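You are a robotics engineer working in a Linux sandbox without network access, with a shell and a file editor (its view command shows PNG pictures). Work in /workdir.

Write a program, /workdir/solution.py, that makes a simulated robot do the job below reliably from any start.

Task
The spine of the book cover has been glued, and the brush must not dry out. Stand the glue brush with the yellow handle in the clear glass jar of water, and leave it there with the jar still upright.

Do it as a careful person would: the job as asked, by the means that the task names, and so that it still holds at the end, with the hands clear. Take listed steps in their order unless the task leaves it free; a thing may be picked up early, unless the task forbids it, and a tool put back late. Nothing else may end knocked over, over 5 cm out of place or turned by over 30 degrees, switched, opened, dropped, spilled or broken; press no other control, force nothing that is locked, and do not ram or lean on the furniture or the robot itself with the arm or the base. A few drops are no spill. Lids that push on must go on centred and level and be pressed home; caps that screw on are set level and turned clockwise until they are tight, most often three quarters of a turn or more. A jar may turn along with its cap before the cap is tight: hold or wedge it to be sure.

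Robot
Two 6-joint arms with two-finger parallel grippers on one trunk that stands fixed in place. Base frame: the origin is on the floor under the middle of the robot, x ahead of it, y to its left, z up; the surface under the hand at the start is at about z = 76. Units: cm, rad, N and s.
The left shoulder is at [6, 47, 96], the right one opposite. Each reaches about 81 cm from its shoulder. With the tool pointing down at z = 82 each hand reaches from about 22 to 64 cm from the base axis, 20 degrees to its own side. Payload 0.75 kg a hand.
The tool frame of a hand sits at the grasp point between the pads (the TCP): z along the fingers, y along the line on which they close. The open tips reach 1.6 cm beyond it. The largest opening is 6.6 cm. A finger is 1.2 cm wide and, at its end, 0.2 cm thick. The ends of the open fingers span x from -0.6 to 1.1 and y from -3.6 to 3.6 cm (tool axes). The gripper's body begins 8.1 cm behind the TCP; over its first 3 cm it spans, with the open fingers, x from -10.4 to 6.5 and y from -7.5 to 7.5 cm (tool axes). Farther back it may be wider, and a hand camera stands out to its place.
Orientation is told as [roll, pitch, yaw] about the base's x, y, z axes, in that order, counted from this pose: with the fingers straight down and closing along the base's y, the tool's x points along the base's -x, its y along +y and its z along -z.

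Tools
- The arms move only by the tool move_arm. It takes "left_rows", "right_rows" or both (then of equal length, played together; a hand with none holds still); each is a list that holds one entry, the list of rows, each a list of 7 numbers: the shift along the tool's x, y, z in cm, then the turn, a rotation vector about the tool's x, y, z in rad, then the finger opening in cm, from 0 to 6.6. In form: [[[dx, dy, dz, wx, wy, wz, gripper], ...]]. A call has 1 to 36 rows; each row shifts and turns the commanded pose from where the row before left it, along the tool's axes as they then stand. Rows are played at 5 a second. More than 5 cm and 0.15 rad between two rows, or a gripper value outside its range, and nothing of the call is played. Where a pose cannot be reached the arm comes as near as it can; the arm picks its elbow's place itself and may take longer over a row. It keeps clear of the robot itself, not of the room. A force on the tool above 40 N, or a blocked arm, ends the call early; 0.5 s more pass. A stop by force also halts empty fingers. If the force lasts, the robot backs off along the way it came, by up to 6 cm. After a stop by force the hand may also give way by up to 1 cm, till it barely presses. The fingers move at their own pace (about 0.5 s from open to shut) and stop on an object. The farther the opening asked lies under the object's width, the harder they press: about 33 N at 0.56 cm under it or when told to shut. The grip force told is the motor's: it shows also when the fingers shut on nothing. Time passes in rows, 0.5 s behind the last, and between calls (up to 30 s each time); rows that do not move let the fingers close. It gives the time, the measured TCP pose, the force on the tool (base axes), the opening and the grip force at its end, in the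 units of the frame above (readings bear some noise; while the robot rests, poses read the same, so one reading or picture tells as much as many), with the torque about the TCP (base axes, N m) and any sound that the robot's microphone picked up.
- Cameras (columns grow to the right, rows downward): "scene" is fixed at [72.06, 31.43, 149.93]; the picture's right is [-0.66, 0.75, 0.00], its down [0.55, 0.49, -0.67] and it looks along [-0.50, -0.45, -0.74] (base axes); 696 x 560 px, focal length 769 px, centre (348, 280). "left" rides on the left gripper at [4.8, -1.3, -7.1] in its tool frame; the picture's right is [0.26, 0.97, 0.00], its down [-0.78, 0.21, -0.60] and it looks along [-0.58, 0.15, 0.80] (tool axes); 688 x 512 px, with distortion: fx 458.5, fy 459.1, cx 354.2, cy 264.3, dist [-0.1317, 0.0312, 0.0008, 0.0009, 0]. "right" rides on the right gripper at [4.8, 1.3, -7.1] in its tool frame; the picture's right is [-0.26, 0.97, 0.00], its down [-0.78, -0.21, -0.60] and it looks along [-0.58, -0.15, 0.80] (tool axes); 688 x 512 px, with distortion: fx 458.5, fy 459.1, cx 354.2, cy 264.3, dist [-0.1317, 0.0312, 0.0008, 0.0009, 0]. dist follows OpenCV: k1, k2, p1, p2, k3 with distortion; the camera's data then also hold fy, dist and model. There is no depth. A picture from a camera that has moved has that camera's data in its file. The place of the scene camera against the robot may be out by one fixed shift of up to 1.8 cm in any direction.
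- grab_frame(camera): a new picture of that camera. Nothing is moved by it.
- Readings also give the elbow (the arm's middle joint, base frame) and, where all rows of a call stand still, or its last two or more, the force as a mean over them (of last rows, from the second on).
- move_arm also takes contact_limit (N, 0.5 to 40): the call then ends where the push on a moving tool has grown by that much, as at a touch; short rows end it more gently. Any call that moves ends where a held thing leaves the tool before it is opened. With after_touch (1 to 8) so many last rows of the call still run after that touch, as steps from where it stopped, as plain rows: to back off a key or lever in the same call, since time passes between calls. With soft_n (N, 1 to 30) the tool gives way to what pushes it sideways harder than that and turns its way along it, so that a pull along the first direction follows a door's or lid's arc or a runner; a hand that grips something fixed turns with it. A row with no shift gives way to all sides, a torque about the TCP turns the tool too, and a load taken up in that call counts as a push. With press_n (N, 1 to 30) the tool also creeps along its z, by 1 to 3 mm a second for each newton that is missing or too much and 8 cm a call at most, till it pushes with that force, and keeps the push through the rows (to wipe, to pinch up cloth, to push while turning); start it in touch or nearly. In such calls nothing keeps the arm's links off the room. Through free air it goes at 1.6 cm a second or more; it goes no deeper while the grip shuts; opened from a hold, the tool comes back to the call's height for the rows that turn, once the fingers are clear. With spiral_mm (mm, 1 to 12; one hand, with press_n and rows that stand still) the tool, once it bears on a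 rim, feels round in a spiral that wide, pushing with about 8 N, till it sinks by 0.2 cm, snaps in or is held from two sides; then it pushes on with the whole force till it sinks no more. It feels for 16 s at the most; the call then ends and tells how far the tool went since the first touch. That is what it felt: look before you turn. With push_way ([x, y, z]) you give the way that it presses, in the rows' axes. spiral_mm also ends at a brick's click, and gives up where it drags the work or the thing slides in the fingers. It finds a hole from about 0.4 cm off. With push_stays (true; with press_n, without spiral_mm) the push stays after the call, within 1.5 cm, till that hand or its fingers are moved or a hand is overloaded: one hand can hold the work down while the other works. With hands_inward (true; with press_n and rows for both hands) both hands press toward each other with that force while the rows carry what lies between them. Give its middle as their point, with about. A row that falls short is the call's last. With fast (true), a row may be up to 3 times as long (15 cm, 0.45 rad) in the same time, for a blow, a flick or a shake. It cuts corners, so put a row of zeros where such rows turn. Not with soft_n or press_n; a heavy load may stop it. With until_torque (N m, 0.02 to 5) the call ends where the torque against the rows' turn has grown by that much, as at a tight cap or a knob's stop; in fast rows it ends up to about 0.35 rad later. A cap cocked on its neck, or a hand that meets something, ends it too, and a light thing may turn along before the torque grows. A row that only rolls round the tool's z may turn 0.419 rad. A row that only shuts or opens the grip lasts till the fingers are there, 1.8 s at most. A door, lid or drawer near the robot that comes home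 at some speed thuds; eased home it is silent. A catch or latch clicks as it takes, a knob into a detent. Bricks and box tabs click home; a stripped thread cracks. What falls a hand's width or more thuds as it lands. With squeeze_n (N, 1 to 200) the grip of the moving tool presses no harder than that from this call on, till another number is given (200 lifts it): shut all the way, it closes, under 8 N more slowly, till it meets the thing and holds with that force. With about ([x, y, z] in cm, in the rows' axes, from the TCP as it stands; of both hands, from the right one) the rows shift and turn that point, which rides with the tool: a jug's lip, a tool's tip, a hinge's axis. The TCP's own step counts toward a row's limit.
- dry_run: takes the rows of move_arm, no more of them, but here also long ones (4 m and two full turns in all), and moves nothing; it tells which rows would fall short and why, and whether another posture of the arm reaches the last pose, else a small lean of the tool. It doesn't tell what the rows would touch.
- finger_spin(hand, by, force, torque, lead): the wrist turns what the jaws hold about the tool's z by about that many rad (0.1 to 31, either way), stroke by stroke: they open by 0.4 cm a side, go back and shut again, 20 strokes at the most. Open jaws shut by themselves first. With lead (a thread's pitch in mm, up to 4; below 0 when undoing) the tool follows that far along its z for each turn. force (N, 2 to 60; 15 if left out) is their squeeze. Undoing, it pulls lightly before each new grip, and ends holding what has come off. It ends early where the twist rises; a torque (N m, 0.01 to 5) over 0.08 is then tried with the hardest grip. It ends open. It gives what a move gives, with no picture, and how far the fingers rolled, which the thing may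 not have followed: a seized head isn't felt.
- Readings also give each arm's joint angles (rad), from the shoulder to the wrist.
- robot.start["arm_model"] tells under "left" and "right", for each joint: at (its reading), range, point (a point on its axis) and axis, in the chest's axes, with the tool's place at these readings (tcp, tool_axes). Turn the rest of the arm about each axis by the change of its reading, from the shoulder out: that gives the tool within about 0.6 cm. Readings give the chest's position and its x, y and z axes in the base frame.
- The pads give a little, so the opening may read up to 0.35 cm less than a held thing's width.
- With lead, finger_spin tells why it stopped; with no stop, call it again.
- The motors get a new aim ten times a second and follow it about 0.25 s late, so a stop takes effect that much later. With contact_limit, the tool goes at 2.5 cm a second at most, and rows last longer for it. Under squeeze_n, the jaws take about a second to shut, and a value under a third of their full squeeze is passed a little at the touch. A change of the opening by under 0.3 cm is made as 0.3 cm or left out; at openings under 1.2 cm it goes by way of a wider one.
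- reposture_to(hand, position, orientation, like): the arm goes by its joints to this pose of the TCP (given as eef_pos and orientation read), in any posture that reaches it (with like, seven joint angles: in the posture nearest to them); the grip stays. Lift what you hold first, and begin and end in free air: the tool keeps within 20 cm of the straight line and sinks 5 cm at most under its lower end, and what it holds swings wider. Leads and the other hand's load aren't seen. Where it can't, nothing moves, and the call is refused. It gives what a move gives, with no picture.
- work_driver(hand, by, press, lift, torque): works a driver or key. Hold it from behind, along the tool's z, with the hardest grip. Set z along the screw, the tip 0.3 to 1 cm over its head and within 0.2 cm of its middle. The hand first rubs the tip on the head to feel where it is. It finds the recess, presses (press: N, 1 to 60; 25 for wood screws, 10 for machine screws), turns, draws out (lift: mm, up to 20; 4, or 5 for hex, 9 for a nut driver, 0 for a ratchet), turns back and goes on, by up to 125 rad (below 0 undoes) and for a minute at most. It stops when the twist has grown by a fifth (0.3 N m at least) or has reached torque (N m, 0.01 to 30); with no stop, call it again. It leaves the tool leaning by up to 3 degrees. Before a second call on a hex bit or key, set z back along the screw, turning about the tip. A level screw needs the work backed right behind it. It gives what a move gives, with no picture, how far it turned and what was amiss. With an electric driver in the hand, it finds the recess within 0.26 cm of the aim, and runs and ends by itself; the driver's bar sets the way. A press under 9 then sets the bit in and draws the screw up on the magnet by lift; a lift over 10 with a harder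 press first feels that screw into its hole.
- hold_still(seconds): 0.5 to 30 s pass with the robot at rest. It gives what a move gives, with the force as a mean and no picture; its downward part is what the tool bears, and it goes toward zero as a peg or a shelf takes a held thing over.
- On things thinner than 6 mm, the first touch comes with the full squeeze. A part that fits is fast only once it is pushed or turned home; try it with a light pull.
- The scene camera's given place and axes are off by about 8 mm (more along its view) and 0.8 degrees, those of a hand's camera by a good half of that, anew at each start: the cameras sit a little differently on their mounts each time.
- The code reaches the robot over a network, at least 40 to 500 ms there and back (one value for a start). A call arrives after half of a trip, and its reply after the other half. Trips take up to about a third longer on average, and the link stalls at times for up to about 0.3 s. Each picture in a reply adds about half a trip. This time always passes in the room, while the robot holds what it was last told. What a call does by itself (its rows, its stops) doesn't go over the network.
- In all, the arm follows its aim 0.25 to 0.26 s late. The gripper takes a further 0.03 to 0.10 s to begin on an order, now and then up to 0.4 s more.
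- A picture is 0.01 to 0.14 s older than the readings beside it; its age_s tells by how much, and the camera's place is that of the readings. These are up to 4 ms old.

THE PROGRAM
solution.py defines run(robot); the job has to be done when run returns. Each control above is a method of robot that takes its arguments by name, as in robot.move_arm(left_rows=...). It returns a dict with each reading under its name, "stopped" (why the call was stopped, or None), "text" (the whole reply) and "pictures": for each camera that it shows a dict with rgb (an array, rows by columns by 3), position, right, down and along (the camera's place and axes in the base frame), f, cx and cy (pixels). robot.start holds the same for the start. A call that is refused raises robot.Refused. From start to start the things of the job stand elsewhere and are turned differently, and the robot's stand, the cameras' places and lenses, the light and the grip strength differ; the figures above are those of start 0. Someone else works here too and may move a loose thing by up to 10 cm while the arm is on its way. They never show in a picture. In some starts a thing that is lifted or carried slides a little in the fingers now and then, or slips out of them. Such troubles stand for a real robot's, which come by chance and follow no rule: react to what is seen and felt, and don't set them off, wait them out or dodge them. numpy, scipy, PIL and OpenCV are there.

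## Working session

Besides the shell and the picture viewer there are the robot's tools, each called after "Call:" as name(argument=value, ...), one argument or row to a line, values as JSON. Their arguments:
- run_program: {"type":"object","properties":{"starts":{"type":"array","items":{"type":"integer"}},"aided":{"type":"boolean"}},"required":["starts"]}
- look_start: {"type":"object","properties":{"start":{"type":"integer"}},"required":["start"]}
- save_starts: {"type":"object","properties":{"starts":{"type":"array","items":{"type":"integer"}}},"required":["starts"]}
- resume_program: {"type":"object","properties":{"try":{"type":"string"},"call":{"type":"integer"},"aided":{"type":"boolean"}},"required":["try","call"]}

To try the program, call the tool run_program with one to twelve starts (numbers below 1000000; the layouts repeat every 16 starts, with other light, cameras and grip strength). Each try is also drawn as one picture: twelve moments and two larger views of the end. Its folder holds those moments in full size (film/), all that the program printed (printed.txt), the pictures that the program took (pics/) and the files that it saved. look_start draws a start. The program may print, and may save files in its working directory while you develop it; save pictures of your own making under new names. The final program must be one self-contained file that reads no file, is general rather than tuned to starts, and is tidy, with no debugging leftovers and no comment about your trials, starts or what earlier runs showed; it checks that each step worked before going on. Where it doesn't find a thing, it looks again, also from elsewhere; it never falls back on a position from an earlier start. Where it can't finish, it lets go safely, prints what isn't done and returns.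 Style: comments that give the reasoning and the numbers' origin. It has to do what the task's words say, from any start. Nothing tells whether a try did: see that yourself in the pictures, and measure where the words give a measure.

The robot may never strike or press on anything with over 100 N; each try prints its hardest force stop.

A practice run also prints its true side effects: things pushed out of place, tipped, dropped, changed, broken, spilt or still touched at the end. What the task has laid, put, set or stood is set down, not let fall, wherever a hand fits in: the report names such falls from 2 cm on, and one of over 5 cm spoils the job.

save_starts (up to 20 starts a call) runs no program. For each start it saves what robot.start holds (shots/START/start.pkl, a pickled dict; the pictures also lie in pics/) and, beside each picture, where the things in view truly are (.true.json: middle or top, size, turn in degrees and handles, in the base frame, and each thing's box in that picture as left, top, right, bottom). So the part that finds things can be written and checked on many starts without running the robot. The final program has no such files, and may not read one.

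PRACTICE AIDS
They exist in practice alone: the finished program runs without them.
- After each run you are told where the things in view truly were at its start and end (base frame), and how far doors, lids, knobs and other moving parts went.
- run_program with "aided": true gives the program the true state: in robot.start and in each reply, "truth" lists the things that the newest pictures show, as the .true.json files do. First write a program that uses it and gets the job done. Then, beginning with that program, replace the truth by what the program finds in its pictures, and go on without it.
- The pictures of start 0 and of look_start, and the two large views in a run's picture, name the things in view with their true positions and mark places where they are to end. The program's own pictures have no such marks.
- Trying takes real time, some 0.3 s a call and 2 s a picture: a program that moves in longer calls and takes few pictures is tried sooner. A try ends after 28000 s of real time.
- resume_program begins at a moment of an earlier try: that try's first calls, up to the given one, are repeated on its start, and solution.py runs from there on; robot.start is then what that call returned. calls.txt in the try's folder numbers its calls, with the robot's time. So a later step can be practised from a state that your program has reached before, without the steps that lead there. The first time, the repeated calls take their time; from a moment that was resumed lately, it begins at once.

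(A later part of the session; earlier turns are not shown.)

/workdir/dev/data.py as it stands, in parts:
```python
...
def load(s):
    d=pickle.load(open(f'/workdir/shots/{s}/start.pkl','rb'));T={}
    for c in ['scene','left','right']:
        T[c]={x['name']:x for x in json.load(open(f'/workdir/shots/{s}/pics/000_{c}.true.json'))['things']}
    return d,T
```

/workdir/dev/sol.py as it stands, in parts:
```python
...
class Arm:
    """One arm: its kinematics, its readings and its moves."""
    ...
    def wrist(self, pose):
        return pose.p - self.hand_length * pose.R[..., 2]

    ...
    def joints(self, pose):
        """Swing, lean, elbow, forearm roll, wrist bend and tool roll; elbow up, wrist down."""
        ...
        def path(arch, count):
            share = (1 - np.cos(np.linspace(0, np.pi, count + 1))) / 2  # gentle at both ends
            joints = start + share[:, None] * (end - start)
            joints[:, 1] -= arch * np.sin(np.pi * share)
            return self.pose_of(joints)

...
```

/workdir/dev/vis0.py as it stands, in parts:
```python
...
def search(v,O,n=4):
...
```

```bash
cd /workdir && d=$(ls -d runs/*_start159 | tail -1); echo $d; cut -c1-250 $d/dbg.txt | head -140
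```

```text
runs/022_start159
__init__ None
see_jar [35.12 19.36 75.69] 0.78
see_jar None
see_jar [37.45 20.02 75.01] 0.44
survey jar[36.28 19.69 76.  ] c[35.87  3.04 76.4 ] tip[26.84  5.27 76.4 ] yaw166 el0
pick_up left side1 tilt0 sw0 grip13.0 merit 1.00 stand [  0.93 240.02  20.  ]
  1 t6.6 r n21 [33.89, -51.87, 102.85] lag [ 0.26 -0.02 -0.76] F [15.6, -3.1, 2.6] w 6.6 q [-0.229, -0.037, 0.0, 1.756, 0.08, 1.742, -0.3]   B[36.5, 2.2, 76.4] y166.0 t0 z[76.0, 76.8] J[35.7, 18.6, 80.8] t0
  2 t9.6 l n12 [31.98, 4.36, 91.71] lag [-0.11  0.39  0.11] F [-11.0, 19.1, -1.6] w 3.6 q [1.026, 0.555, 0.0, 1.241, -0.007, 1.354, 0.785]   B[36.5, 2.2, 76.4] y166.0 t0 z[76.0, 76.8] J[35.7, 18.6, 80.8] t0
  3 pic left B[36.5, 2.2, 76.4] y166.0 t0 z[76.0, 76.8] J[35.7, 18.6, 80.8] t0
camera_side_error 0.05
fit_lying c[37.83  1.68 76.44] tip[29.    4.6  76.44] yaw162 el0 rel[  2.9  -14.07   0.72] misfit 0.2 marks [6.0, 2.2, 18.6]
  4 t12.0 l n8 [41.13, 0.55, 86.7] lag [-0.21  0.04  0.06] F [-23.0, 29.4, -2.8] w 3.6 q [0.925, 0.984, 0.0, 0.62, -0.007, 1.539, 0.607]   B[36.5, 2.2, 76.4] y166.0 t0 z[76.0, 76.8] J[35.7, 18.6, 80.8] t0
  5 pic left B[36.5, 2.2, 76.4] y166.0 t0 z[76.0, 76.8] J[35.7, 18.6, 80.8] t0
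camera_side_error 0.02
fit_lying c[37.93  2.49 76.4 ] tip[29.08  5.34 76.4 ] yaw162 el0 rel[12.94 -9.1  -0.86] misfit 1.0 marks [18.6]
  6 t13.3 l n3 [41.55, 1.28, 82.85] lag [ 0.09 -0.08  0.25] F [7.3, -10.7, 4.5] w 3.6 q [0.913, 0.986, 0.0, 0.744, -0.007, 1.412, 0.602]   B[33.5, 1.0, 76.4] y166.0 t0 z[76.0, 76.8] J[35.7, 18.6, 80.8] t0
  7 pic left B[31.7, 0.4, 76.4] y166.0 t0 z[76.0, 76.8] J[35.7, 18.6, 80.8] t0
camera_side_error 0.04
fit_lying c[35.08 -0.76 76.55] tip[26.2   1.98 76.55] yaw163 el0 rel[14.88 -5.1   3.86] misfit 8.1 marks [18.6]
>>> Setback: the brush has moved.
  8 t14.7 l n3 [41.52, 1.32, 82.7] lag [ 0.06 -0.04  0.1 ] F [7.6, -9.1, 3.3] w 3.6 q [0.913, 0.988, 0.0, 0.747, -0.007, 1.41, 0.602]   B[31.1, 0.1, 76.4] y166.0 t0 z[76.0, 76.8] J[35.7, 18.6, 80.8] t0
  9 t16.5 l n6 [40.98, 2.01, 87.75] lag [-0.17  0.26 -2.65] F [-4.4, 3.8, -9.4] w 3.6 q [0.913, 0.958, 0.0, 0.634, -0.007, 1.597, 0.6]   B[31.1, 0.1, 76.4] y166.0 t0 z[76.0, 76.8] J[35.7, 18.6, 80.8] t0
  10 t17.7 r n3 [33.72, -51.9, 102.91] lag [ 0.09 -0.05 -0.7 ] F [8.7, -2.2, -0.6] w 6.6 q [-0.23, -0.04, 0.0, 1.759, 0.08, 1.744, -0.3]   B[31.1, 0.1, 76.4] y166.0 t0 z[76.0, 76.8] J[35.7, 18.6, 80.8] t0
  11 t19.9 l n8 [32.06, 13.56, 102.42] lag [ 0.32 -0.38 -1.03] F [14.6, -16.1, 3.3] w 6.6 q [0.78, 0.298, 0.0, 1.319, 0.278, 1.648, 0.705]   B[31.1, 0.1, 76.4] y166.0 t0 z[76.0, 76.8] J[35.7, 18.6, 80.8] t0
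  12 t23.9 r n17 [31.53, -14.24, 103.95] lag [-0.1  -0.39  0.34] F [-11.6, -11.8, -5.7] w 6.6 q [0.773, 0.255, 0.0, 1.335, 0.288, 1.662, 0.705]   B[31.1, 0.1, 76.4] y166.0 t0 z[76.0, 76.8] J[35.7, 18.6, 80.8] t0
  13 pic scene B[31.1, 0.1, 76.4] y166.0 t0 z[76.0, 76.8] J[35.7, 18.6, 80.8] t0
  14 pic left B[31.1, 0.1, 76.4] y166.0 t0 z[76.0, 76.8] J[35.7, 18.6, 80.8] t0
  15 pic right B[31.1, 0.1, 76.4] y166.0 t0 z[76.0, 76.8] J[35.7, 18.6, 80.8] t0
see_jar [35.13 19.37 75.69] 0.79
see_jar None
see_jar None
survey jar[35.13 19.37 76.  ] c[30.5   1.04 76.4 ] tip[21.46  3.24 76.4 ] yaw166 el0
pick_up left side1 tilt0 sw0 grip13.0 merit 1.00 stand [  0.93 240.02  20.  ]
  16 t30.1 r n17 [33.97, -51.82, 102.78] lag [ 0.34  0.03 -0.83] F [15.6, -2.7, 2.9] w 6.6 q [-0.229, -0.035, 0.0, 1.758, 0.084, 1.738, -0.305]   B[31.1, 0.1, 76.4] y166.0 t0 z[76.0, 76.8] J[35.7, 18.6, 80.8] t0
  17 t32.1 l n7 [26.73, 2.32, 91.7] lag [0.01 0.36 0.1 ] F [-8.2, 18.1, -1.5] w 3.6 q [1.138, 0.534, 0.0, 1.276, -0.005, 1.346, 0.897]   B[31.1, 0.1, 76.4] y166.0 t0 z[76.0, 76.8] J[35.7, 18.6, 80.8] t0
  18 pic left B[31.1, 0.1, 76.4] y166.0 t0 z[76.0, 76.8] J[35.7, 18.6, 80.8] t0
camera_side_error 0.04
fit_lying c[32.38 -0.46 76.45] tip[23.55  2.46 76.45] yaw162 el0 rel[  3.06 -14.05   0.88] misfit 0.2 marks [6.0, 2.2, 18.6]
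  19 t34.4 l n8 [35.66, -1.6, 86.68] lag [-0.23  0.02  0.03] F [-17.7, 27.8, -3.0] w 3.6 q [1.026, 0.897, 0.0, 0.785, -0.01, 1.459, 0.709]   B[31.1, 0.1, 76.4] y166.0 t0 z[76.0, 76.8] J[35.7, 18.6, 80.8] t0
  20 pic left B[31.1, 0.1, 76.4] y166.0 t0 z[76.0, 76.8] J[35.7, 18.6, 80.8] t0
camera_side_error 0.04
fit_lying c[32.53  0.46 76.42] tip[23.67  3.29 76.42] yaw162 el0 rel[12.92 -9.06 -0.99] misfit 1.2 marks [18.6]
  21 t35.8 l n3 [36.15, -0.87, 83.2] lag [ 0.1  -0.2   0.58] F [3.8, -6.9, 6.8] w 3.6 q [1.012, 0.899, 0.0, 0.902, -0.01, 1.332, 0.698]   B[31.1, 0.1, 76.4] y166.0 t0 z[76.0, 76.8] J[35.7, 18.6, 80.8] t0
  22 pic left B[31.1, 0.1, 76.4] y166.0 t0 z[76.0, 76.8] J[35.7, 18.6, 80.8] t0
camera_side_error 0.04
fit_lying c[32.2   0.35 76.29] tip[23.35  3.21 76.29] yaw162 el0 rel[13.45 -5.71  0.06] misfit 0.9 marks [18.6]
  23 t37.1 l n3 [36.22, -0.93, 81.25] lag [ 0.19 -0.2   0.63] F [4.4, -7.5, 5.8] w 3.6 q [1.012, 0.927, 0.0, 0.916, -0.01, 1.29, 0.698]   B[31.1, 0.1, 76.4] y166.0 t0 z[76.0, 76.8] J[35.7, 18.6, 80.8] t0
  24 pic left B[31.1, 0.1, 76.4] y166.0 t0 z[76.0, 76.8] J[35.7, 18.6, 80.8] t0
camera_side_error 0.03
fit_lying c[31.98  0.26 76.18] tip[23.13  3.14 76.18] yaw162 el0 rel[13.72 -3.87  0.18] misfit 1.1 marks [18.6]
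  25 t38.5 l n3 [36.16, -0.83, 79.0] lag [0.18 0.07 0.38] F [-3.5, 6.1, 4.5] w 3.6 q [1.012, 0.96, 0.0, 0.927, -0.01, 1.253, 0.7]   B[31.1, 0.1, 76.4] y166.0 t0 z[76.0, 76.8] J[35.7, 18.6, 80.8] t0
  26 pic left B[31.1, 0.1, 76.4] y166.0 t0 z[76.0, 76.8] J[35.7, 18.6, 80.8] t0
camera_side_error 0.05
fit_lying c[31.82  0.16 76.08] tip[22.98  3.04 76.08] yaw162 el0 rel[13.74 -1.72  0.41] misfit 1.2 marks [18.6]
  27 t39.7 l n2 [36.21, -0.9, 78.79] lag [0.23 0.   0.42] F [-2.0, 3.7, 4.8] w 3.6 q [1.012, 0.963, 0.0, 0.929, -0.01, 1.244, 0.7]   B[31.1, 0.1, 76.4] y166.0 t0 z[76.0, 76.8] J[35.7, 18.6, 80.8] t0
  28 t40.7 l n2 [36.2, -0.89, 78.55] lag [0.22 0.01 0.43] F [-1.3, 3.0, 5.5] w 3.6 q [1.012, 0.967, 0.0, 0.929, -0.01, 1.241, 0.7]   B[31.1, 0.1, 76.4] y166.0 t0 z[76.0, 76.8] J[35.7, 18.6, 80.8] t0
  29 t41.7 l n2 [36.19, -0.9, 78.35] lag [0.21 0.   0.48] F [-1.9, 2.8, 5.0] w 3.6 q [1.012, 0.972, 0.0, 0.929, -0.01, 1.237, 0.7]   B[31.1, 0.1, 76.4] y166.0 t0 z[76.0, 76.8] J[35.7, 18.6, 80.8] t0
  30 t42.7 l n2 [36.17, -0.85, 78.04] lag [0.19 0.05 0.42] F [-1.7, 2.0, 5.1] w 3.6 q [1.012, 0.976, 0.0, 0.929, -0.01, 1.234, 0.7]   B[31.1, 0.1, 76.4] y166.0 t0 z[76.0, 76.8] J[35.7, 18.6, 80.8] t0
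  31 t43.7 l n2 [36.19, -0.85, 77.77] lag [0.21 0.05 0.4 ] F [-3.1, 2.9, 4.8] w 3.6 q [1.012, 0.981, 0.0, 0.929, -0.01, 1.229, 0.7]   B[31.1, 0.1, 76.4] y166.0 t0 z[76.0, 76.8] J[35.7, 18.6, 80.8] t0
  32 t44.6 l n2 [36.21, -0.88, 77.55] lag [0.23 0.02 0.43] F [-2.2, 3.0, 4.6] w 3.6 q [1.012, 0.984, 0.0, 0.929, -0.01, 1.225, 0.7]   B[31.1, 0.1, 76.4] y166.0 t0 z[76.0, 76.8] J[35.7, 18.6, 80.8] t0
  33 t45.6 l n2 [36.22, -0.89, 77.52] lag [0.24 0.01 0.65] F [-2.9, 4.2, 8.5] w 3.61 q [1.012, 0.986, 0.0, 0.93, -0.01, 1.223, 0.7]   B[31.1, 0.1, 76.4] y166.0 t0 z[76.0, 76.8] J[35.7, 18.6, 80.8] t0
  34 t46.6 l n2 [36.22, -0.9, 77.51] lag [0.24 0.   0.89] F [-4.8, 6.2, 10.3] w 3.62 q [1.012, 0.986, 0.0, 0.929, -0.01, 1.223, 0.702]   B[31.1, 0.1, 76.4] y166.0 t0 z[76.0, 76.8] J[35.7, 18.6, 80.8] t0
  35 t47.4 l n1 [36.22, -0.91, 77.51] lag [ 0.24 -0.01  0.64] F [-6.2, 10.2, 9.4] w 3.64 q [1.012, 0.986, 0.0, 0.929, -0.01, 1.223, 0.703]   B[31.1, 0.1, 76.4] y166.0 t0 z[76.0, 76.8] J[35.7, 18.6, 80.8] t0
  36 t48.1 l n1 [36.22, -0.91, 77.51] lag [ 0.24 -0.01  0.39] F [3.5, -5.1, 7.5] w 3.64 q [1.012, 0.986, 0.0, 0.929, -0.01, 1.223, 0.703]   B[31.1, 0.1, 76.4] y166.0 t0 z[76.0, 76.8] J[35.7, 18.6, 80.8] t0
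  37 t48.9 l n1 [36.22, -0.9, 77.51] lag [0.24 0.   0.14] F [3.6, -4.4, 6.0] w 3.62 q [1.012, 0.986, 0.0, 0.929, -0.01, 1.223, 0.703]   B[31.1, 0.1, 76.4] y166.0 t0 z[76.0, 76.8] J[35.7, 18.6, 80.8] t0
  38 t49.7 l n1 [36.22, -0.89, 77.52] lag [ 0.24  0.01 -0.1 ] F [2.2, -4.7, 1.9] w 3.61 q [1.011, 0.986, 0.0, 0.93, -0.01, 1.223, 0.703]   B[31.1, 0.1, 76.4] y166.0 t0 z[76.0, 76.8] J[35.7, 18.6, 80.8] t0
  39 pic left B[31.1, 0.1, 76.4] y166.0 t0 z[76.0, 76.8] J[35.7, 18.6, 80.8] t0
camera_side_error 0.06
fit_lying c[31.76  0.11 75.99] tip[22.93  3.01 75.99] yaw162 el0 rel[13.86 -0.33  0.45] misfit 1.6 marks [18.6]
  40 t51.6 l n5 [36.14, -0.78, 77.52] lag [ 0.16  0.12 -0.1 ] F [-2.9, 4.0, 3.4] w 0.65 q [1.011, 0.986, 0.0, 0.93, -0.01, 1.229, 0.703]   B[31.1, 0.7, 76.4] y168.0 t0 z[76.0, 76.8] J[35.7, 18.6, 80.8] t0
  41 t54.2 l n10 [35.97, -0.5, 89.3] lag [-0.01  0.4  -2.57] F [-3.2, 4.1, -9.2] w 0.65 q [1.012, 0.894, 0.0, 0.707, -0.009, 1.588, 0.703]   B[30.8, 1.1, 88.4] y167.0 t2 z[87.6, 89.1] J[35.7, 18.6, 80.8] t0
  42 t58.8 l n19 [38.68, 17.87, 103.48] lag [ 0.16 -0.26 -0.45] F [7.5, -14.5, -1.4] w 0.65 q [0.99, -0.129, 0.0, 2.265, -1.751, 0.614, 2.037]   B[39.0, 19.2, 97.8] y179.0 t71 z[88.8, 106.7] J[35.7, 18.6, 80.8] t0
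  43 pic scene B[38.9, 19.1, 97.8] y179.0 t71 z[88.9, 106.7] J[35.7, 18.6, 80.8] t0
see_jar [35.31 19.23 75.98] 0.72
see_held [6.0, 2.2]
plan_post [ -0.   -26.29  28.43]
  44 t64.4 r n23 [35.02, -0.22, 100.1] lag [ 0.04 -0.35  0.43] F [-10.8, -14.6, -3.4] w 6.6 q [0.897, 0.534, 0.0, 1.049, 0.342, 1.346, -0.824]   B[38.9, 19.2, 97.8] y178.0 t71 z[88.8, 106.7] J[35.7, 18.6, 80.8] t0
  45 pic right B[38.9, 19.2, 97.8] y178.0 t71 z[88.8, 106.7] J[35.7, 18.6, 80.8] t0
see_jar [36.51 18.06 76.64] 0.82
see_held [6.0, 2.2]
  46 t65.7 l n1 [38.54, 17.98, 103.47] lag [ 0.02 -0.15 -0.46] F [6.0, -10.1, -2.3] w 0.65 q [0.99, -0.136, 0.0, 2.271, -1.754, 0.609, 2.04]   B[38.8, 19.3, 97.8] y178.0 t71 z[88.8, 106.7] J[35.7, 18.6, 80.8] t0
fit_held n2 c[38.16 18.04 97.64] tip[35.   18.25 88.9 ] yaw176 el70 jar[35.07 17.8  76.  ] rel[ 3.09  0.24 21.64] misfit 0.38 side1 tilt1 sw6 grip14.9 ERR[-0.01 -0.46 -0.16]
  47 t66.9 l n3 [38.15, 16.66, 102.51] lag [-0.16  0.37  0.01] F [-5.8, 12.5, -1.1] w 0.65 q [1.019, -0.094, 0.0, 2.257, -1.765, 0.627, 1.991]   B[38.6, 18.3, 96.8] y164.0 t70 z[87.9, 105.7] J[35.7, 18.6, 80.8] t0
  48 pic scene B[38.6, 18.3, 96.8] y164.0 t70 z[87.9, 105.7] J[35.7, 18.6, 80.8] t0
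see_jar [35.3  19.3  75.94] 0.78
see_held [6.0]
  49 pic right B[38.6, 18.3, 96.9] y163.0 t71 z[87.9, 105.8] J[35.7, 18.6, 80.8] t0
see_jar [36.45 18.05 76.62] 0.79
see_held [6.0, 2.2]
  50 t68.5 l n1 [38.17, 16.57, 102.59] lag [-0.14  0.28  0.09] F [-4.5, 9.3, 1.4] w 0.65 q [1.021, -0.093, 0.0, 2.255, -1.77, 0.627, 1.993]   B[38.6, 18.3, 96.9] y163.0 t71 z[88.0, 105.8] J[35.7, 18.6, 80.8] t0
fit_held n2 c[37.75 17.1  96.52] tip[34.73 18.04 87.77] yaw163 el70 jar[34.99 17.53 76.  ] rel[ 2.76 -0.42 20.52] misfit 0.31 side1 tilt1 sw6 grip15.2 ERR[-0.14 -0.12 -0.38]
lower_into_jar [340.  20.]
  51 t70.6 l n7 [38.62, 15.49, 99.47] lag [ 0.1  -0.03  0.76] F [3.1, -1.6, 8.8] w 0.65 q [1.031, 0.017, 0.0, 2.26, -1.909, 0.677, 2.171]   B[39.2, 17.3, 93.8] y162.0 t71 z[84.9, 102.8] J[35.7, 18.6, 80.8] t0
  52 pic scene B[39.2, 17.3, 93.8] y162.0 t71 z[84.9, 102.8] J[35.7, 18.6, 80.8] t0
see_jar [35.2  19.32 75.78] 0.76
see_held [6.0]
  53 pic right B[39.2, 17.3, 93.8] y162.0 t71 z[84.9, 102.8] J[35.7, 18.6, 80.8] t0
see_jar [36.46 18.05 76.64] 0.77
see_held [6.0, 2.2]
  54 t72.2 l n1 [38.59, 15.49, 99.4] lag [ 0.07 -0.03  0.69] F [2.3, -0.1, 6.6] w 0.65 q [1.033, 0.017, 0.0, 2.262, -1.909, 0.681, 2.171]   B[39.2, 17.3, 93.8] y162.0 t71 z[84.8, 102.7] J[35.7, 18.6, 80.8] t0
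fit_held n2 c[38.35 16.08 93.56] tip[35.52 17.   84.75] yaw162 el71 jar[34.98 17.45 76.  ] rel[ 3.37 -1.37 17.56] misfit 0.30 side1 tilt2 sw6 grip14.9 ERR[-0.13 -0.07 -0.24]
  55 t75.1 l n11 [36.96, 16.12, 93.46] lag [ 0.26 -0.13  0.68] F [3.4, -2.0, 7.3] w 0.65 q [1.072, 0.143, 0.0, 2.356, -2.061, 0.784, 2.419]   B[37.6, 18.2, 88.0] y159.0 t71 z[79.1, 96.9] J[35.7, 18.6, 80.8] t0
  56 t76.2 l n3 [36.76, 16.17, 92.17] lag [ 0.26 -0.19  0.69] F [3.6, -2.0, 7.2] w 0.65 q [1.073, 0.176, 0.0, 2.37, -2.103, 0.798, 2.478]   B[37.4, 18.2, 86.7] y158.0 t70 z[77.8, 95.6] J[35.7, 18.6, 80.8] t0
  57 t77.2 l n2 [36.62, 16.14, 91.47] lag [ 0.12 -0.27  0.7 ] F [1.7, -3.7, 6.5] w 0.65 q [1.072, 0.195, 0.0, 2.381, -2.145, 0.81, 2.522]   B[37.3, 18.2, 86.1] y158.0 t70 z[77.1, 95.0] J[35.7, 18.6, 80.8] t0
  58 t78.0 l n1 [36.76, 16.3, 91.01] lag [ 0.11 -0.19  0.65] F [0.7, 0.3, 6.2] w 0.65 q [1.072, 0.215, 0.0, 2.382, -2.15, 0.826, 2.539]   B[37.4, 18.4, 85.6] y158.0 t71 z[76.7, 94.5] J[35.7, 18.6, 80.8] t0
  59 t78.8 l n1 [36.8, 16.42, 90.55] lag [0.15 0.   0.53] F [0.7, 0.6, 6.6] w 0.65 q [1.072, 0.229, 0.0, 2.382, -2.15, 0.834, 2.543]   B[37.5, 18.5, 85.2] y157.0 t70 z[76.3, 94.1] J[35.7, 18.6, 80.8] t0
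  60 pic scene B[37.5, 18.5, 85.2] y157.0 t70 z[76.3, 94.1] J[35.7, 18.6, 80.8] t0
jar_has_gone False
  61 pic right B[37.5, 18.5, 85.2] y157.0 t70 z[76.3, 94.1] J[35.7, 18.6, 80.8] t0
jar_has_gone False
  62 t80.8 l n5 [36.76, 16.41, 90.47] lag [ 0.11 -0.01  0.45] F [0.7, 3.6, 5.6] w 3.55 q [1.072, 0.23, 0.0, 2.382, -2.154, 0.834, 2.553]   B[37.7, 17.9, 84.2] y153.0 t56 z[76.2, 92.2] J[35.7, 18.6, 80.8] t0
  63 t83.0 l n8 [31.6, 18.09, 94.7] lag [ 0.25 -0.23 -0.38] F [6.4, -13.0, -7.7] w 3.55 q [1.227, -0.003, 0.0, 2.484, -1.869, 0.852, 2.318]   B[37.7, 17.9, 84.2] y153.0 t56 z[76.2, 92.1] J[35.7, 18.6, 80.8] t0
  64 t84.8 l n6 [27.74, 19.7, 105.68] lag [-0.07  0.11 -0.78] F [3.0, 0.2, -10.3] w 3.55 q [1.372, -0.374, 0.0, 2.382, -1.382, 0.944, 1.693]   B[37.7, 17.9, 84.2] y153.0 t56 z[76.2, 92.1] J[35.7, 18.6, 80.8] t0
  65 t90.4 l n25 [33.58, 51.92, 103.47] lag [-0.16 -0.02  0.02] F [-13.4, -4.8, -8.6] w 6.55 q [-0.223, -0.065, 0.0, 1.761, 0.068, 1.74, -0.3]   B[37.7, 17.9, 84.2] y153.0 t56 z[76.2, 92.1] J[35.7, 18.6, 80.8] t0
  66 pic scene B[37.7, 17.9, 84.2] y153.0 t56 z[76.2, 92.1] J[35.7, 18.6, 80.8] t0
see_jar [35.15 19.34 75.77] 0.73
see_standing True
  67 pic right B[37.7, 17.9, 84.2] y153.0 t56 z[76.2, 92.1] J[35.7, 18.6, 80.8] t0
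see_jar [36.46 18.12 76.69] 0.74
see_standing True
>>> Done: the brush stands in the upright jar.
```

```bash
cd /workdir && cat > dev/probe.py <<'E'
def run(robot):
    s=robot.start
    for k in ('t','stopped','left_eef_pos','left_orientation','left_contact_force','left_torque','left_width','left_joint angles','left_elbow','right_eef_pos'): print(k,s.get(k))
    for t in s.get('truth') or []:
        if t['name'] in('glue brush','water jar'): print(t['name'],t['centre'],t.get('tilt'),t.get('foot_top_z'))
    r=robot.grab_frame(camera='scene')
    for t in r.get('truth') or []:
        if t['name'] in('glue brush','water jar'): print(t['name'],t['centre'],t.get('tilt'),t.get('foot_top_z'))
    r=robot.hold_still(seconds=1); print(r['left_eef_pos'],r['left_contact_force'])
E
cp dev/probe.py solution.py
```

```text
(no output)
```

Call:
resume_program(
  try="021_start159",
  call=36,
  aided=true,
)

```text
start 159: the program ran to its end; ended at 47 s after 2 calls; force stops 1, the hardest at 40 N; side effects: glue brush is still touched; picture: runs/023_start159/film.png
truly, at the start (base frame, cm): glue brush middle [36.5, 2.2, 76.4], turned 166.0 degrees; water jar middle [35.7, 18.6, 80.8], turned -146.0 degrees; glue pot middle [55.5, 28.5, 78.3], turned -90.0 degrees; eraser middle [53.0, -9.0, 76.6], turned -65.0 degrees; sponge middle [56.5, 43.0, 77.5]; bone folder middle [55.5, 10.2, 76.3], turned -78.0 degrees; pencil middle [58.5, -7.5, 76.4], turned -96.0 degrees; grey board middle [54.5, -25.5, 76.1], turned -4.0 degrees; foil sheet middle [67.4, 26.4, 76.1], its own corners [[62.6, 34.0, 76.1], [62.3, 19.0, 76.0], [72.3, 18.9, 76.0], [72.6, 33.8, 76.1]], 100% lying open
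truly, at the end (base frame, cm): glue brush middle [41.4, 4.7, 90.2], turned 97.0 degrees; water jar middle [35.7, 18.6, 80.8], turned -146.0 degrees; bone folder middle [55.5, 10.2, 76.3], turned -78.0 degrees; pencil middle [58.5, -7.5, 76.4], turned -96.0 degrees; glue pot middle [55.5, 28.5, 78.3], turned -90.0 degrees; grey board middle [54.5, -25.5, 76.1], turned -4.0 degrees; ruler middle [53.0, -66.0, 76.1], turned -88.0 degrees; foil sheet middle [67.4, 26.4, 76.1], its own corners [[62.6, 34.0, 76.1], [62.3, 19.0, 76.0], [72.3, 18.9, 76.0], [72.6, 33.8, 76.1]], 100% lying open; front board middle [80.2, 8.5, 76.1], turned to 0.0 degrees (shut 90.0, open 0.0); book cover middle [80.2, -8.6, 76.1], turned -90.0 degrees; sponge middle [56.5, 43.0, 77.5]; iron weight middle [67.8, -38.8, 79.9], turned -90.0 degrees
truly, parts that move: cover spine turns from 90 (shut) to 0 (open) degrees: -0 at the start, -0 to -0 on the way, -0 at the end; front board turns from 90 (shut) to 0 (open) degrees: 0 at the start, 0 to 0 on the way, 0 at the end
t 44.8
stopped stopped in row 15 (left hand): the force on the tool passed its limit at 40 N (the readings are from after the stop); the commanded pose is now the measured one
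left_eef_pos [41.65, 3.51, 91.42]
left_orientation [-0.017, 0.033, -1.525]
left_contact_force [13.4, -15.7, 4.9]
left_torque [0.41, 0.17, 0.0]
left_width 0.74
left_joint angles [0.887, 0.885, 0.0, 0.653, -0.007, 1.641, -0.639]
left_elbow [23.12, 26.1, 110.42]
right_eef_pos [33.62, -51.92, 103.04]
glue brush [41.4, 4.7, 90.2] 3 [89.4, 91.1]
water jar [35.7, 18.6, 80.8] 0 [76.0, 85.5]
glue brush [41.4, 4.7, 90.2] 3 [89.4, 91.1]
water jar [35.7, 18.6, 80.8] 0 [76.0, 85.5]
[41.65, 3.52, 91.39] [10.5, -13.8, 4.5]
```

Call:
resume_program(
  try="021_start159",
  call=85,
  aided=true,
)

```text
start 159: the program ran to its end; ended at 106 s after 2 calls; force stops 1, the hardest at 40 N; side effects: glue brush is still touched; picture: runs/024_start159/film.png
truly, at the start (base frame, cm): glue brush middle [36.5, 2.2, 76.4], turned 166.0 degrees; water jar middle [35.7, 18.6, 80.8], turned -146.0 degrees; glue pot middle [55.5, 28.5, 78.3], turned -90.0 degrees; eraser middle [53.0, -9.0, 76.6], turned -65.0 degrees; sponge middle [56.5, 43.0, 77.5]; bone folder middle [55.5, 10.2, 76.3], turned -78.0 degrees; pencil middle [58.5, -7.5, 76.4], turned -96.0 degrees; grey board middle [54.5, -25.5, 76.1], turned -4.0 degrees; foil sheet middle [67.4, 26.4, 76.1], its own corners [[62.6, 34.0, 76.1], [62.3, 19.0, 76.0], [72.3, 18.9, 76.0], [72.6, 33.8, 76.1]], 100% lying open
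truly, at the end (base frame, cm): glue brush middle [40.6, 5.1, 87.9], turned 170.0 degrees; water jar middle [35.7, 18.6, 80.8], turned -146.0 degrees; bone folder middle [55.5, 10.2, 76.3], turned -78.0 degrees; eraser middle [53.0, -9.0, 76.6], turned -65.0 degrees; glue pot middle [55.5, 28.5, 78.3], turned -90.0 degrees; foil sheet middle [67.4, 26.4, 76.1], its own corners [[62.6, 34.0, 76.1], [62.3, 19.0, 76.0], [72.3, 18.9, 76.0], [72.6, 33.8, 76.1]], 100% lying open; grey board middle [54.5, -25.5, 76.1], turned -4.0 degrees; cover spine middle [80.0, 0.0, 76.1], turned to -0.0 degrees (shut 90.0, open 0.0); ruler middle [53.0, -66.0, 76.1], turned -88.0 degrees; front board middle [80.2, 8.5, 76.1], turned to 0.0 degrees (shut 90.0, open 0.0); book cover middle [80.2, -8.6, 76.1], turned -90.0 degrees; sponge middle [56.5, 43.0, 77.5]; iron weight middle [67.8, -38.8, 79.9], turned -90.0 degrees
truly, parts that move: cover spine turns from 90 (shut) to 0 (open) degrees: -0 at the start, -0 to -0 on the way, -0 at the end; front board turns from 90 (shut) to 0 (open) degrees: 0 at the start, 0 to 0 on the way, 0 at the end; third signature turns from 0 (shut) to 175 (open) degrees: -0 at the start, -0 to -0 on the way, -0 at the end; second signature turns from 0 (shut) to 175 (open) degrees: -0 at the start, -0 to -0 on the way, -0 at the end; fourth signature turns from 0 (shut) to 175 (open) degrees: -0 at the start, -0 to -0 on the way, -0 at the end
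t 103.9
stopped None
left_eef_pos [46.98, 3.52, 88.94]
left_orientation [0.024, -0.143, -0.246]
left_contact_force [-2.5, 3.4, -9.4]
left_torque [-0.23, -0.37, 0.01]
left_width 0.56
left_joint angles [0.848, 0.934, 0.0, 0.649, -0.101, 1.456, 0.609]
left_elbow [24.32, 26.2, 109.12]
right_eef_pos [33.79, -51.9, 102.67]
glue brush [40.5, 5.1, 87.8] 3 [87.0, 88.5]
water jar [35.7, 18.6, 80.8] 0 [76.0, 85.5]
glue brush [40.5, 5.1, 87.8] 3 [87.0, 88.5]
water jar [35.7, 18.6, 80.8] 0 [76.0, 85.5]
[46.97, 3.5, 89.05] [3.7, -3.4, -7.5]
```

Call:
resume_program(
  try="021_start159",
  call=86,
  aided=true,
)

```text
start 159: the program ran to its end; ended at 107 s after 2 calls; force stops 1, the hardest at 40 N; side effects: glue brush is still touched; picture: runs/025_start159/film.png
truly, at the start (base frame, cm): glue brush middle [36.5, 2.2, 76.4], turned 166.0 degrees; water jar middle [35.7, 18.6, 80.8], turned -146.0 degrees; glue pot middle [55.5, 28.5, 78.3], turned -90.0 degrees; eraser middle [53.0, -9.0, 76.6], turned -65.0 degrees; sponge middle [56.5, 43.0, 77.5]; bone folder middle [55.5, 10.2, 76.3], turned -78.0 degrees; pencil middle [58.5, -7.5, 76.4], turned -96.0 degrees; grey board middle [54.5, -25.5, 76.1], turned -4.0 degrees; foil sheet middle [67.4, 26.4, 76.1], its own corners [[62.6, 34.0, 76.1], [62.3, 19.0, 76.0], [72.3, 18.9, 76.0], [72.6, 33.8, 76.1]], 100% lying open
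truly, at the end (base frame, cm): glue brush middle [40.9, 5.3, 89.0], turned 172.0 degrees; water jar middle [35.7, 18.6, 80.8], turned -146.0 degrees; bone folder middle [55.5, 10.2, 76.3], turned -78.0 degrees; eraser middle [53.0, -9.0, 76.6], turned -65.0 degrees; pencil middle [58.5, -7.5, 76.4], turned -96.0 degrees; glue pot middle [55.5, 28.5, 78.3], turned -90.0 degrees; foil sheet middle [67.4, 26.4, 76.1], its own corners [[62.6, 34.0, 76.1], [62.3, 19.0, 76.0], [72.3, 18.9, 76.0], [72.6, 33.8, 76.1]], 100% lying open; grey board middle [54.5, -25.5, 76.1], turned -4.0 degrees; ruler middle [53.0, -66.0, 76.1], turned -88.0 degrees; cover spine middle [80.0, 0.0, 76.1], turned to -0.0 degrees (shut 90.0, open 0.0); front board middle [80.2, 8.5, 76.1], turned to 0.0 degrees (shut 90.0, open 0.0); book cover middle [80.2, -8.6, 76.1], turned -90.0 degrees; sponge middle [56.5, 43.0, 77.5]; iron weight middle [67.8, -38.8, 79.9], turned -90.0 degrees
truly, parts that move: cover spine turns from 90 (shut) to 0 (open) degrees: -0 at the start, -0 to -0 on the way, -0 at the end; front board turns from 90 (shut) to 0 (open) degrees: 0 at the start, 0 to 0 on the way, 0 at the end
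t 105.2
stopped stopped in row 4 (left hand): the force on the tool passed its limit at 40 N (the readings are from after the stop); the commanded pose is now the measured one
left_eef_pos [47.27, 3.94, 90.51]
left_orientation [0.033, -0.18, -0.222]
left_contact_force [-22.8, 26.6, -5.4]
left_torque [-0.24, -0.37, -0.01]
left_width 0.56
left_joint angles [0.852, 0.894, 0.0, 0.679, -0.134, 1.445, 0.641]
left_elbow [23.92, 26.6, 110.22]
right_eef_pos [33.79, -51.91, 102.67]
glue brush [40.9, 5.3, 89.0] 2 [88.6, 89.5]
water jar [35.7, 18.6, 80.8] 0 [76.0, 85.5]
glue brush [40.8, 5.3, 89.0] 2 [88.6, 89.5]
water jar [35.7, 18.6, 80.8] 0 [76.0, 85.5]
[47.27, 3.9, 90.51] [-21.9, 24.6, -4.7]
```

```bash
cd /workdir && cmp solution.py dev/probe.py && echo probe-in-place; python3 - <<'E'
import pickle,glob,re,sys,numpy as np
sys.path.insert(0,'dev')
import sol
class R: pass
def arms(n):
    r=R(); r.start=pickle.load(open(f'shots/{n%16}/start.pkl','rb')); rd=dict(r.start)
    return {k[0]:sol.Arm(r,k,rd) for k in('left','right')}
A={n:arms(n) for n in range(16)}
a=A[15]['l']; print(a.shoulder,a.upper,a.fore,a.hand_length)
print([tuple(A[n]['l'].shoulder.round(1)) for n in range(16)])
for p,o in (([41.65,3.51,91.42],[-0.017,0.033,-1.525]),([47.27,3.94,90.51],[0.033,-0.18,-0.222]),([41.13,0.55,86.7],[0,0,0])):
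    a.readings['left_eef_pos']=p;a.readings['left_orientation']=o
    print(a.joints(a.pose).round(2), 'slack',a.upper+a.fore-np.linalg.norm(a.wrist(a.pose)-a.shoulder))
rows=[]
for f in glob.glob('runs/01[4-9]_*/dbg.txt'):
    n=int(re.search(r'start(\d+)',f).group(1)); m=0
    for l in open(f):
        g=re.match(r'\s+(\d+) t\S+ ([lr]) n\d+ (\[.*?\]) lag .*? F (\[.*?\])',l)
        if g:
            p,F=eval(g[3]),eval(g[4])
            if p[2]>81: rows.append((np.linalg.norm(F),f[5:-8],g[1],g[2],p,F,np.linalg.norm((np.array(p)-A[n%16][g[2]].shoulder)[:2])))
rows.sort(reverse=True)
print(len(rows))
for r in rows[:14]: print(round(r[0],1),*r[1:6],round(r[6],1))
r=np.array([(x[6],x[0]) for x in rows])
for lo in range(20,70,5):
    k=(r[:,0]>=lo)&(r[:,0]<lo+5)
    if k.any(): print(lo,k.sum(),np.percentile(r[k,1],[50,95,100]).round(1))
E
```

```text
probe-in-place
[ 6.0194 46.9988 96.    ] 30.586598372489867 29.993207564380313 19.980845827942325
[(np.float64(6.0), np.float64(47.0), np.float64(96.0)), (np.float64(6.0), np.float64(47.0), np.float64(96.0)), (np.float64(6.0), np.float64(47.0), np.float64(96.0)), (np.float64(6.0), np.float64(47.0), np.float64(96.0)), (np.float64(6.0), np.float64(47.0), np.float64(96.0)), (np.float64(6.0), np.float64(47.0), np.float64(96.0)), (np.float64(6.0), np.float64(47.0), np.float64(96.0)), (np.float64(6.0), np.float64(47.0), np.float64(96.0)), (np.float64(6.0), np.float64(47.0), np.float64(96.0)), (np.float64(6.0), np.float64(47.0), np.float64(96.0)), (np.float64(6.0), np.float64(47.0), np.float64(96.0)), (np.float64(6.0), np.float64(47.0), np.float64(96.0)), (np.float64(6.0), np.float64(47.0), np.float64(96.0)), (np.float64(6.0), np.float64(47.0), np.float64(96.0)), (np.float64(6.0), np.float64(47.0), np.float64(96.0)), (np.float64(6.0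), np.float64(47.0), np.float64(96.0))]
[-0.89  1.08  0.46  0.01  1.64  0.64] slack 1.5850948878903992
[-0.85  1.09  0.49  0.13  1.44 -0.64] slack 1.7817535828830913
[-0.92  1.18  0.43  0.    1.54 -0.92] slack 1.3824603764459908
1690
36.2 015_start63 38 l [34.22, -2.43, 91.73] [-17.9, 30.7, -6.9] 56.9
35.7 015_start79 4 l [40.7, 0.66, 86.66] [-21.0, 28.5, -4.3] 57.9
35.6 015_start79 54 r [42.85, 17.86, 101.35] [11.8, 33.6, -0.7] 74.6
35.5 019_start127 4 l [40.71, 0.66, 86.73] [-21.6, 28.0, -3.5] 57.9
34.4 015_start63 4 l [40.1, 0.4, 86.71] [-20.4, 27.5, -3.3] 57.7
34.0 014_start43 4 l [38.71, -9.3, 86.23] [-16.2, 29.9, -1.1] 65.1
34.0 015_start73 4 l [48.67, -6.08, 86.6] [-22.9, 25.1, -1.0] 68.1
33.9 016_start100 6 r [46.95, -13.88, 88.55] [23.9, 24.0, -0.3] 52.7
33.4 015_start68 2 r [45.87, -9.68, 91.68] [-23.0, -23.8, -4.6] 54.6
33.3 015_start68 4 r [47.29, -12.76, 84.91] [24.4, 22.6, -2.3] 53.7
33.2 015_start73 29 l [48.58, -6.04, 86.72] [-22.4, 24.4, -1.7] 68.0
32.8 018_start116 4 r [47.71, -13.54, 84.89] [24.2, 22.0, -2.3] 53.5
32.1 015_start63 62 l [34.91, -1.23, 86.87] [-16.3, 27.4, -3.4] 56.2
32.0 018_start123 4 l [37.76, -9.0, 86.42] [-15.9, 27.7, -1.6] 64.4
20 2 [12.7 12.8 12.9]
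25 188 [14.9 16.8 18.2]
30 33 [10.2 15.3 16.8]
35 91 [ 7.9 16.9 19.5]
40 200 [10.  20.9 24.5]
45 269 [ 8.3 21.7 30.9]
50 222 [ 8.9 26.1 33.9]
55 101 [ 9.8 30.8 36.2]
60 113 [16.3 28.9 32. ]
65 251 [ 8.2 26.1 34. ]
```

Call:
resume_program(
  try="021_start159",
  call=11,
  aided=true,
)

```text
start 159: the program ran to its end; ended at 18 s after 2 calls; force stops 0; side effects: none; picture: runs/026_start159/film.png
truly, at the start (base frame, cm): glue brush middle [36.5, 2.2, 76.4], turned 166.0 degrees; water jar middle [35.7, 18.6, 80.8], turned -146.0 degrees; glue pot middle [55.5, 28.5, 78.3], turned -90.0 degrees; eraser middle [53.0, -9.0, 76.6], turned -65.0 degrees; sponge middle [56.5, 43.0, 77.5]; bone folder middle [55.5, 10.2, 76.3], turned -78.0 degrees; pencil middle [58.5, -7.5, 76.4], turned -96.0 degrees; grey board middle [54.5, -25.5, 76.1], turned -4.0 degrees; foil sheet middle [67.4, 26.4, 76.1], its own corners [[62.6, 34.0, 76.1], [62.3, 19.0, 76.0], [72.3, 18.9, 76.0], [72.6, 33.8, 76.1]], 100% lying open
truly, at the end (base frame, cm): glue brush middle [41.7, 4.2, 76.4], turned 166.0 degrees; water jar middle [35.7, 18.6, 80.8], turned -146.0 degrees; bone folder middle [55.5, 10.2, 76.3], turned -78.0 degrees; pencil middle [58.5, -7.5, 76.4], turned -96.0 degrees; glue pot middle [55.5, 28.5, 78.3], turned -90.0 degrees; grey board middle [54.5, -25.5, 76.1], turned -4.0 degrees; foil sheet middle [67.4, 26.4, 76.1], its own corners [[62.6, 34.0, 76.1], [62.3, 19.0, 76.0], [72.3, 18.9, 76.0], [72.6, 33.8, 76.1]], 100% lying open; ruler middle [53.0, -66.0, 76.1], turned -88.0 degrees; sponge middle [56.5, 43.0, 77.5]; iron weight middle [67.8, -38.8, 79.9], turned -90.0 degrees
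truly, parts that move: cover spine turns from 90 (shut) to 0 (open) degrees: -0 at the start, -0 to -0 on the way, -0 at the end; front board turns from 90 (shut) to 0 (open) degrees: 0 at the start, 0 to 0 on the way, 0 at the end
t 16.0
stopped None
left_eef_pos [41.92, 3.72, 79.15]
left_orientation [0.019, 0.021, -0.312]
left_contact_force [-9.8, 13.6, -4.4]
left_torque [-0.23, -0.36, -0.08]
left_width 3.6
left_joint angles [0.88, 0.972, 0.0, 0.901, -0.005, 1.299, 0.567]
left_elbow [23.89, 25.3, 108.0]
right_eef_pos [33.78, -51.91, 102.87]
glue brush [41.7, 4.2, 76.4] 0 [76.0, 76.8]
water jar [35.7, 18.6, 80.8] 0 [76.0, 85.5]
glue brush [41.7, 4.2, 76.4] 0 [76.0, 76.8]
water jar [35.7, 18.6, 80.8] 0 [76.0, 85.5]
[41.91, 3.69, 79.22] [-6.7, 8.2, -4.1]
```

Call:
resume_program(
  try="021_start159",
  call=28,
  aided=true,
)

```text
start 159: the program ran to its end; ended at 34 s after 2 calls; force stops 0; side effects: none; picture: runs/027_start159/film.png
truly, at the start (base frame, cm): glue brush middle [36.5, 2.2, 76.4], turned 166.0 degrees; water jar middle [35.7, 18.6, 80.8], turned -146.0 degrees; glue pot middle [55.5, 28.5, 78.3], turned -90.0 degrees; eraser middle [53.0, -9.0, 76.6], turned -65.0 degrees; sponge middle [56.5, 43.0, 77.5]; bone folder middle [55.5, 10.2, 76.3], turned -78.0 degrees; pencil middle [58.5, -7.5, 76.4], turned -96.0 degrees; grey board middle [54.5, -25.5, 76.1], turned -4.0 degrees; foil sheet middle [67.4, 26.4, 76.1], its own corners [[62.6, 34.0, 76.1], [62.3, 19.0, 76.0], [72.3, 18.9, 76.0], [72.6, 33.8, 76.1]], 100% lying open
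truly, at the end (base frame, cm): glue brush middle [41.7, 4.2, 76.4], turned 166.0 degrees; water jar middle [35.7, 18.6, 80.8], turned -146.0 degrees; bone folder middle [55.5, 10.2, 76.3], turned -78.0 degrees; pencil middle [58.5, -7.5, 76.4], turned -96.0 degrees; glue pot middle [55.5, 28.5, 78.3], turned -90.0 degrees; grey board middle [54.5, -25.5, 76.1], turned -4.0 degrees; foil sheet middle [67.4, 26.4, 76.1], its own corners [[62.6, 34.0, 76.1], [62.3, 19.0, 76.0], [72.3, 18.9, 76.0], [72.6, 33.8, 76.1]], 100% lying open; ruler middle [53.0, -66.0, 76.1], turned -88.0 degrees; sponge middle [56.5, 43.0, 77.5]; iron weight middle [67.8, -38.8, 79.9], turned -90.0 degrees
t 32.7
stopped None
left_eef_pos [42.29, 3.06, 77.55]
left_orientation [0.0, -0.009, -0.311]
left_contact_force [2.9, -2.9, 12.5]
left_torque [0.67, 0.29, 0.06]
left_width 3.62
left_joint angles [0.883, 1.0, 0.0, 0.899, -0.005, 1.236, 0.572]
left_elbow [24.12, 25.0, 107.22]
right_eef_pos [33.66, -51.91, 102.96]
glue brush [41.7, 4.2, 76.4] 0 [76.0, 76.8]
water jar [35.7, 18.6, 80.8] 0 [76.0, 85.5]
glue brush [41.7, 4.2, 76.4] 0 [76.0, 76.8]
water jar [35.7, 18.6, 80.8] 0 [76.0, 85.5]
[42.29, 3.05, 77.55] [1.2, -1.9, 12.7]
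```

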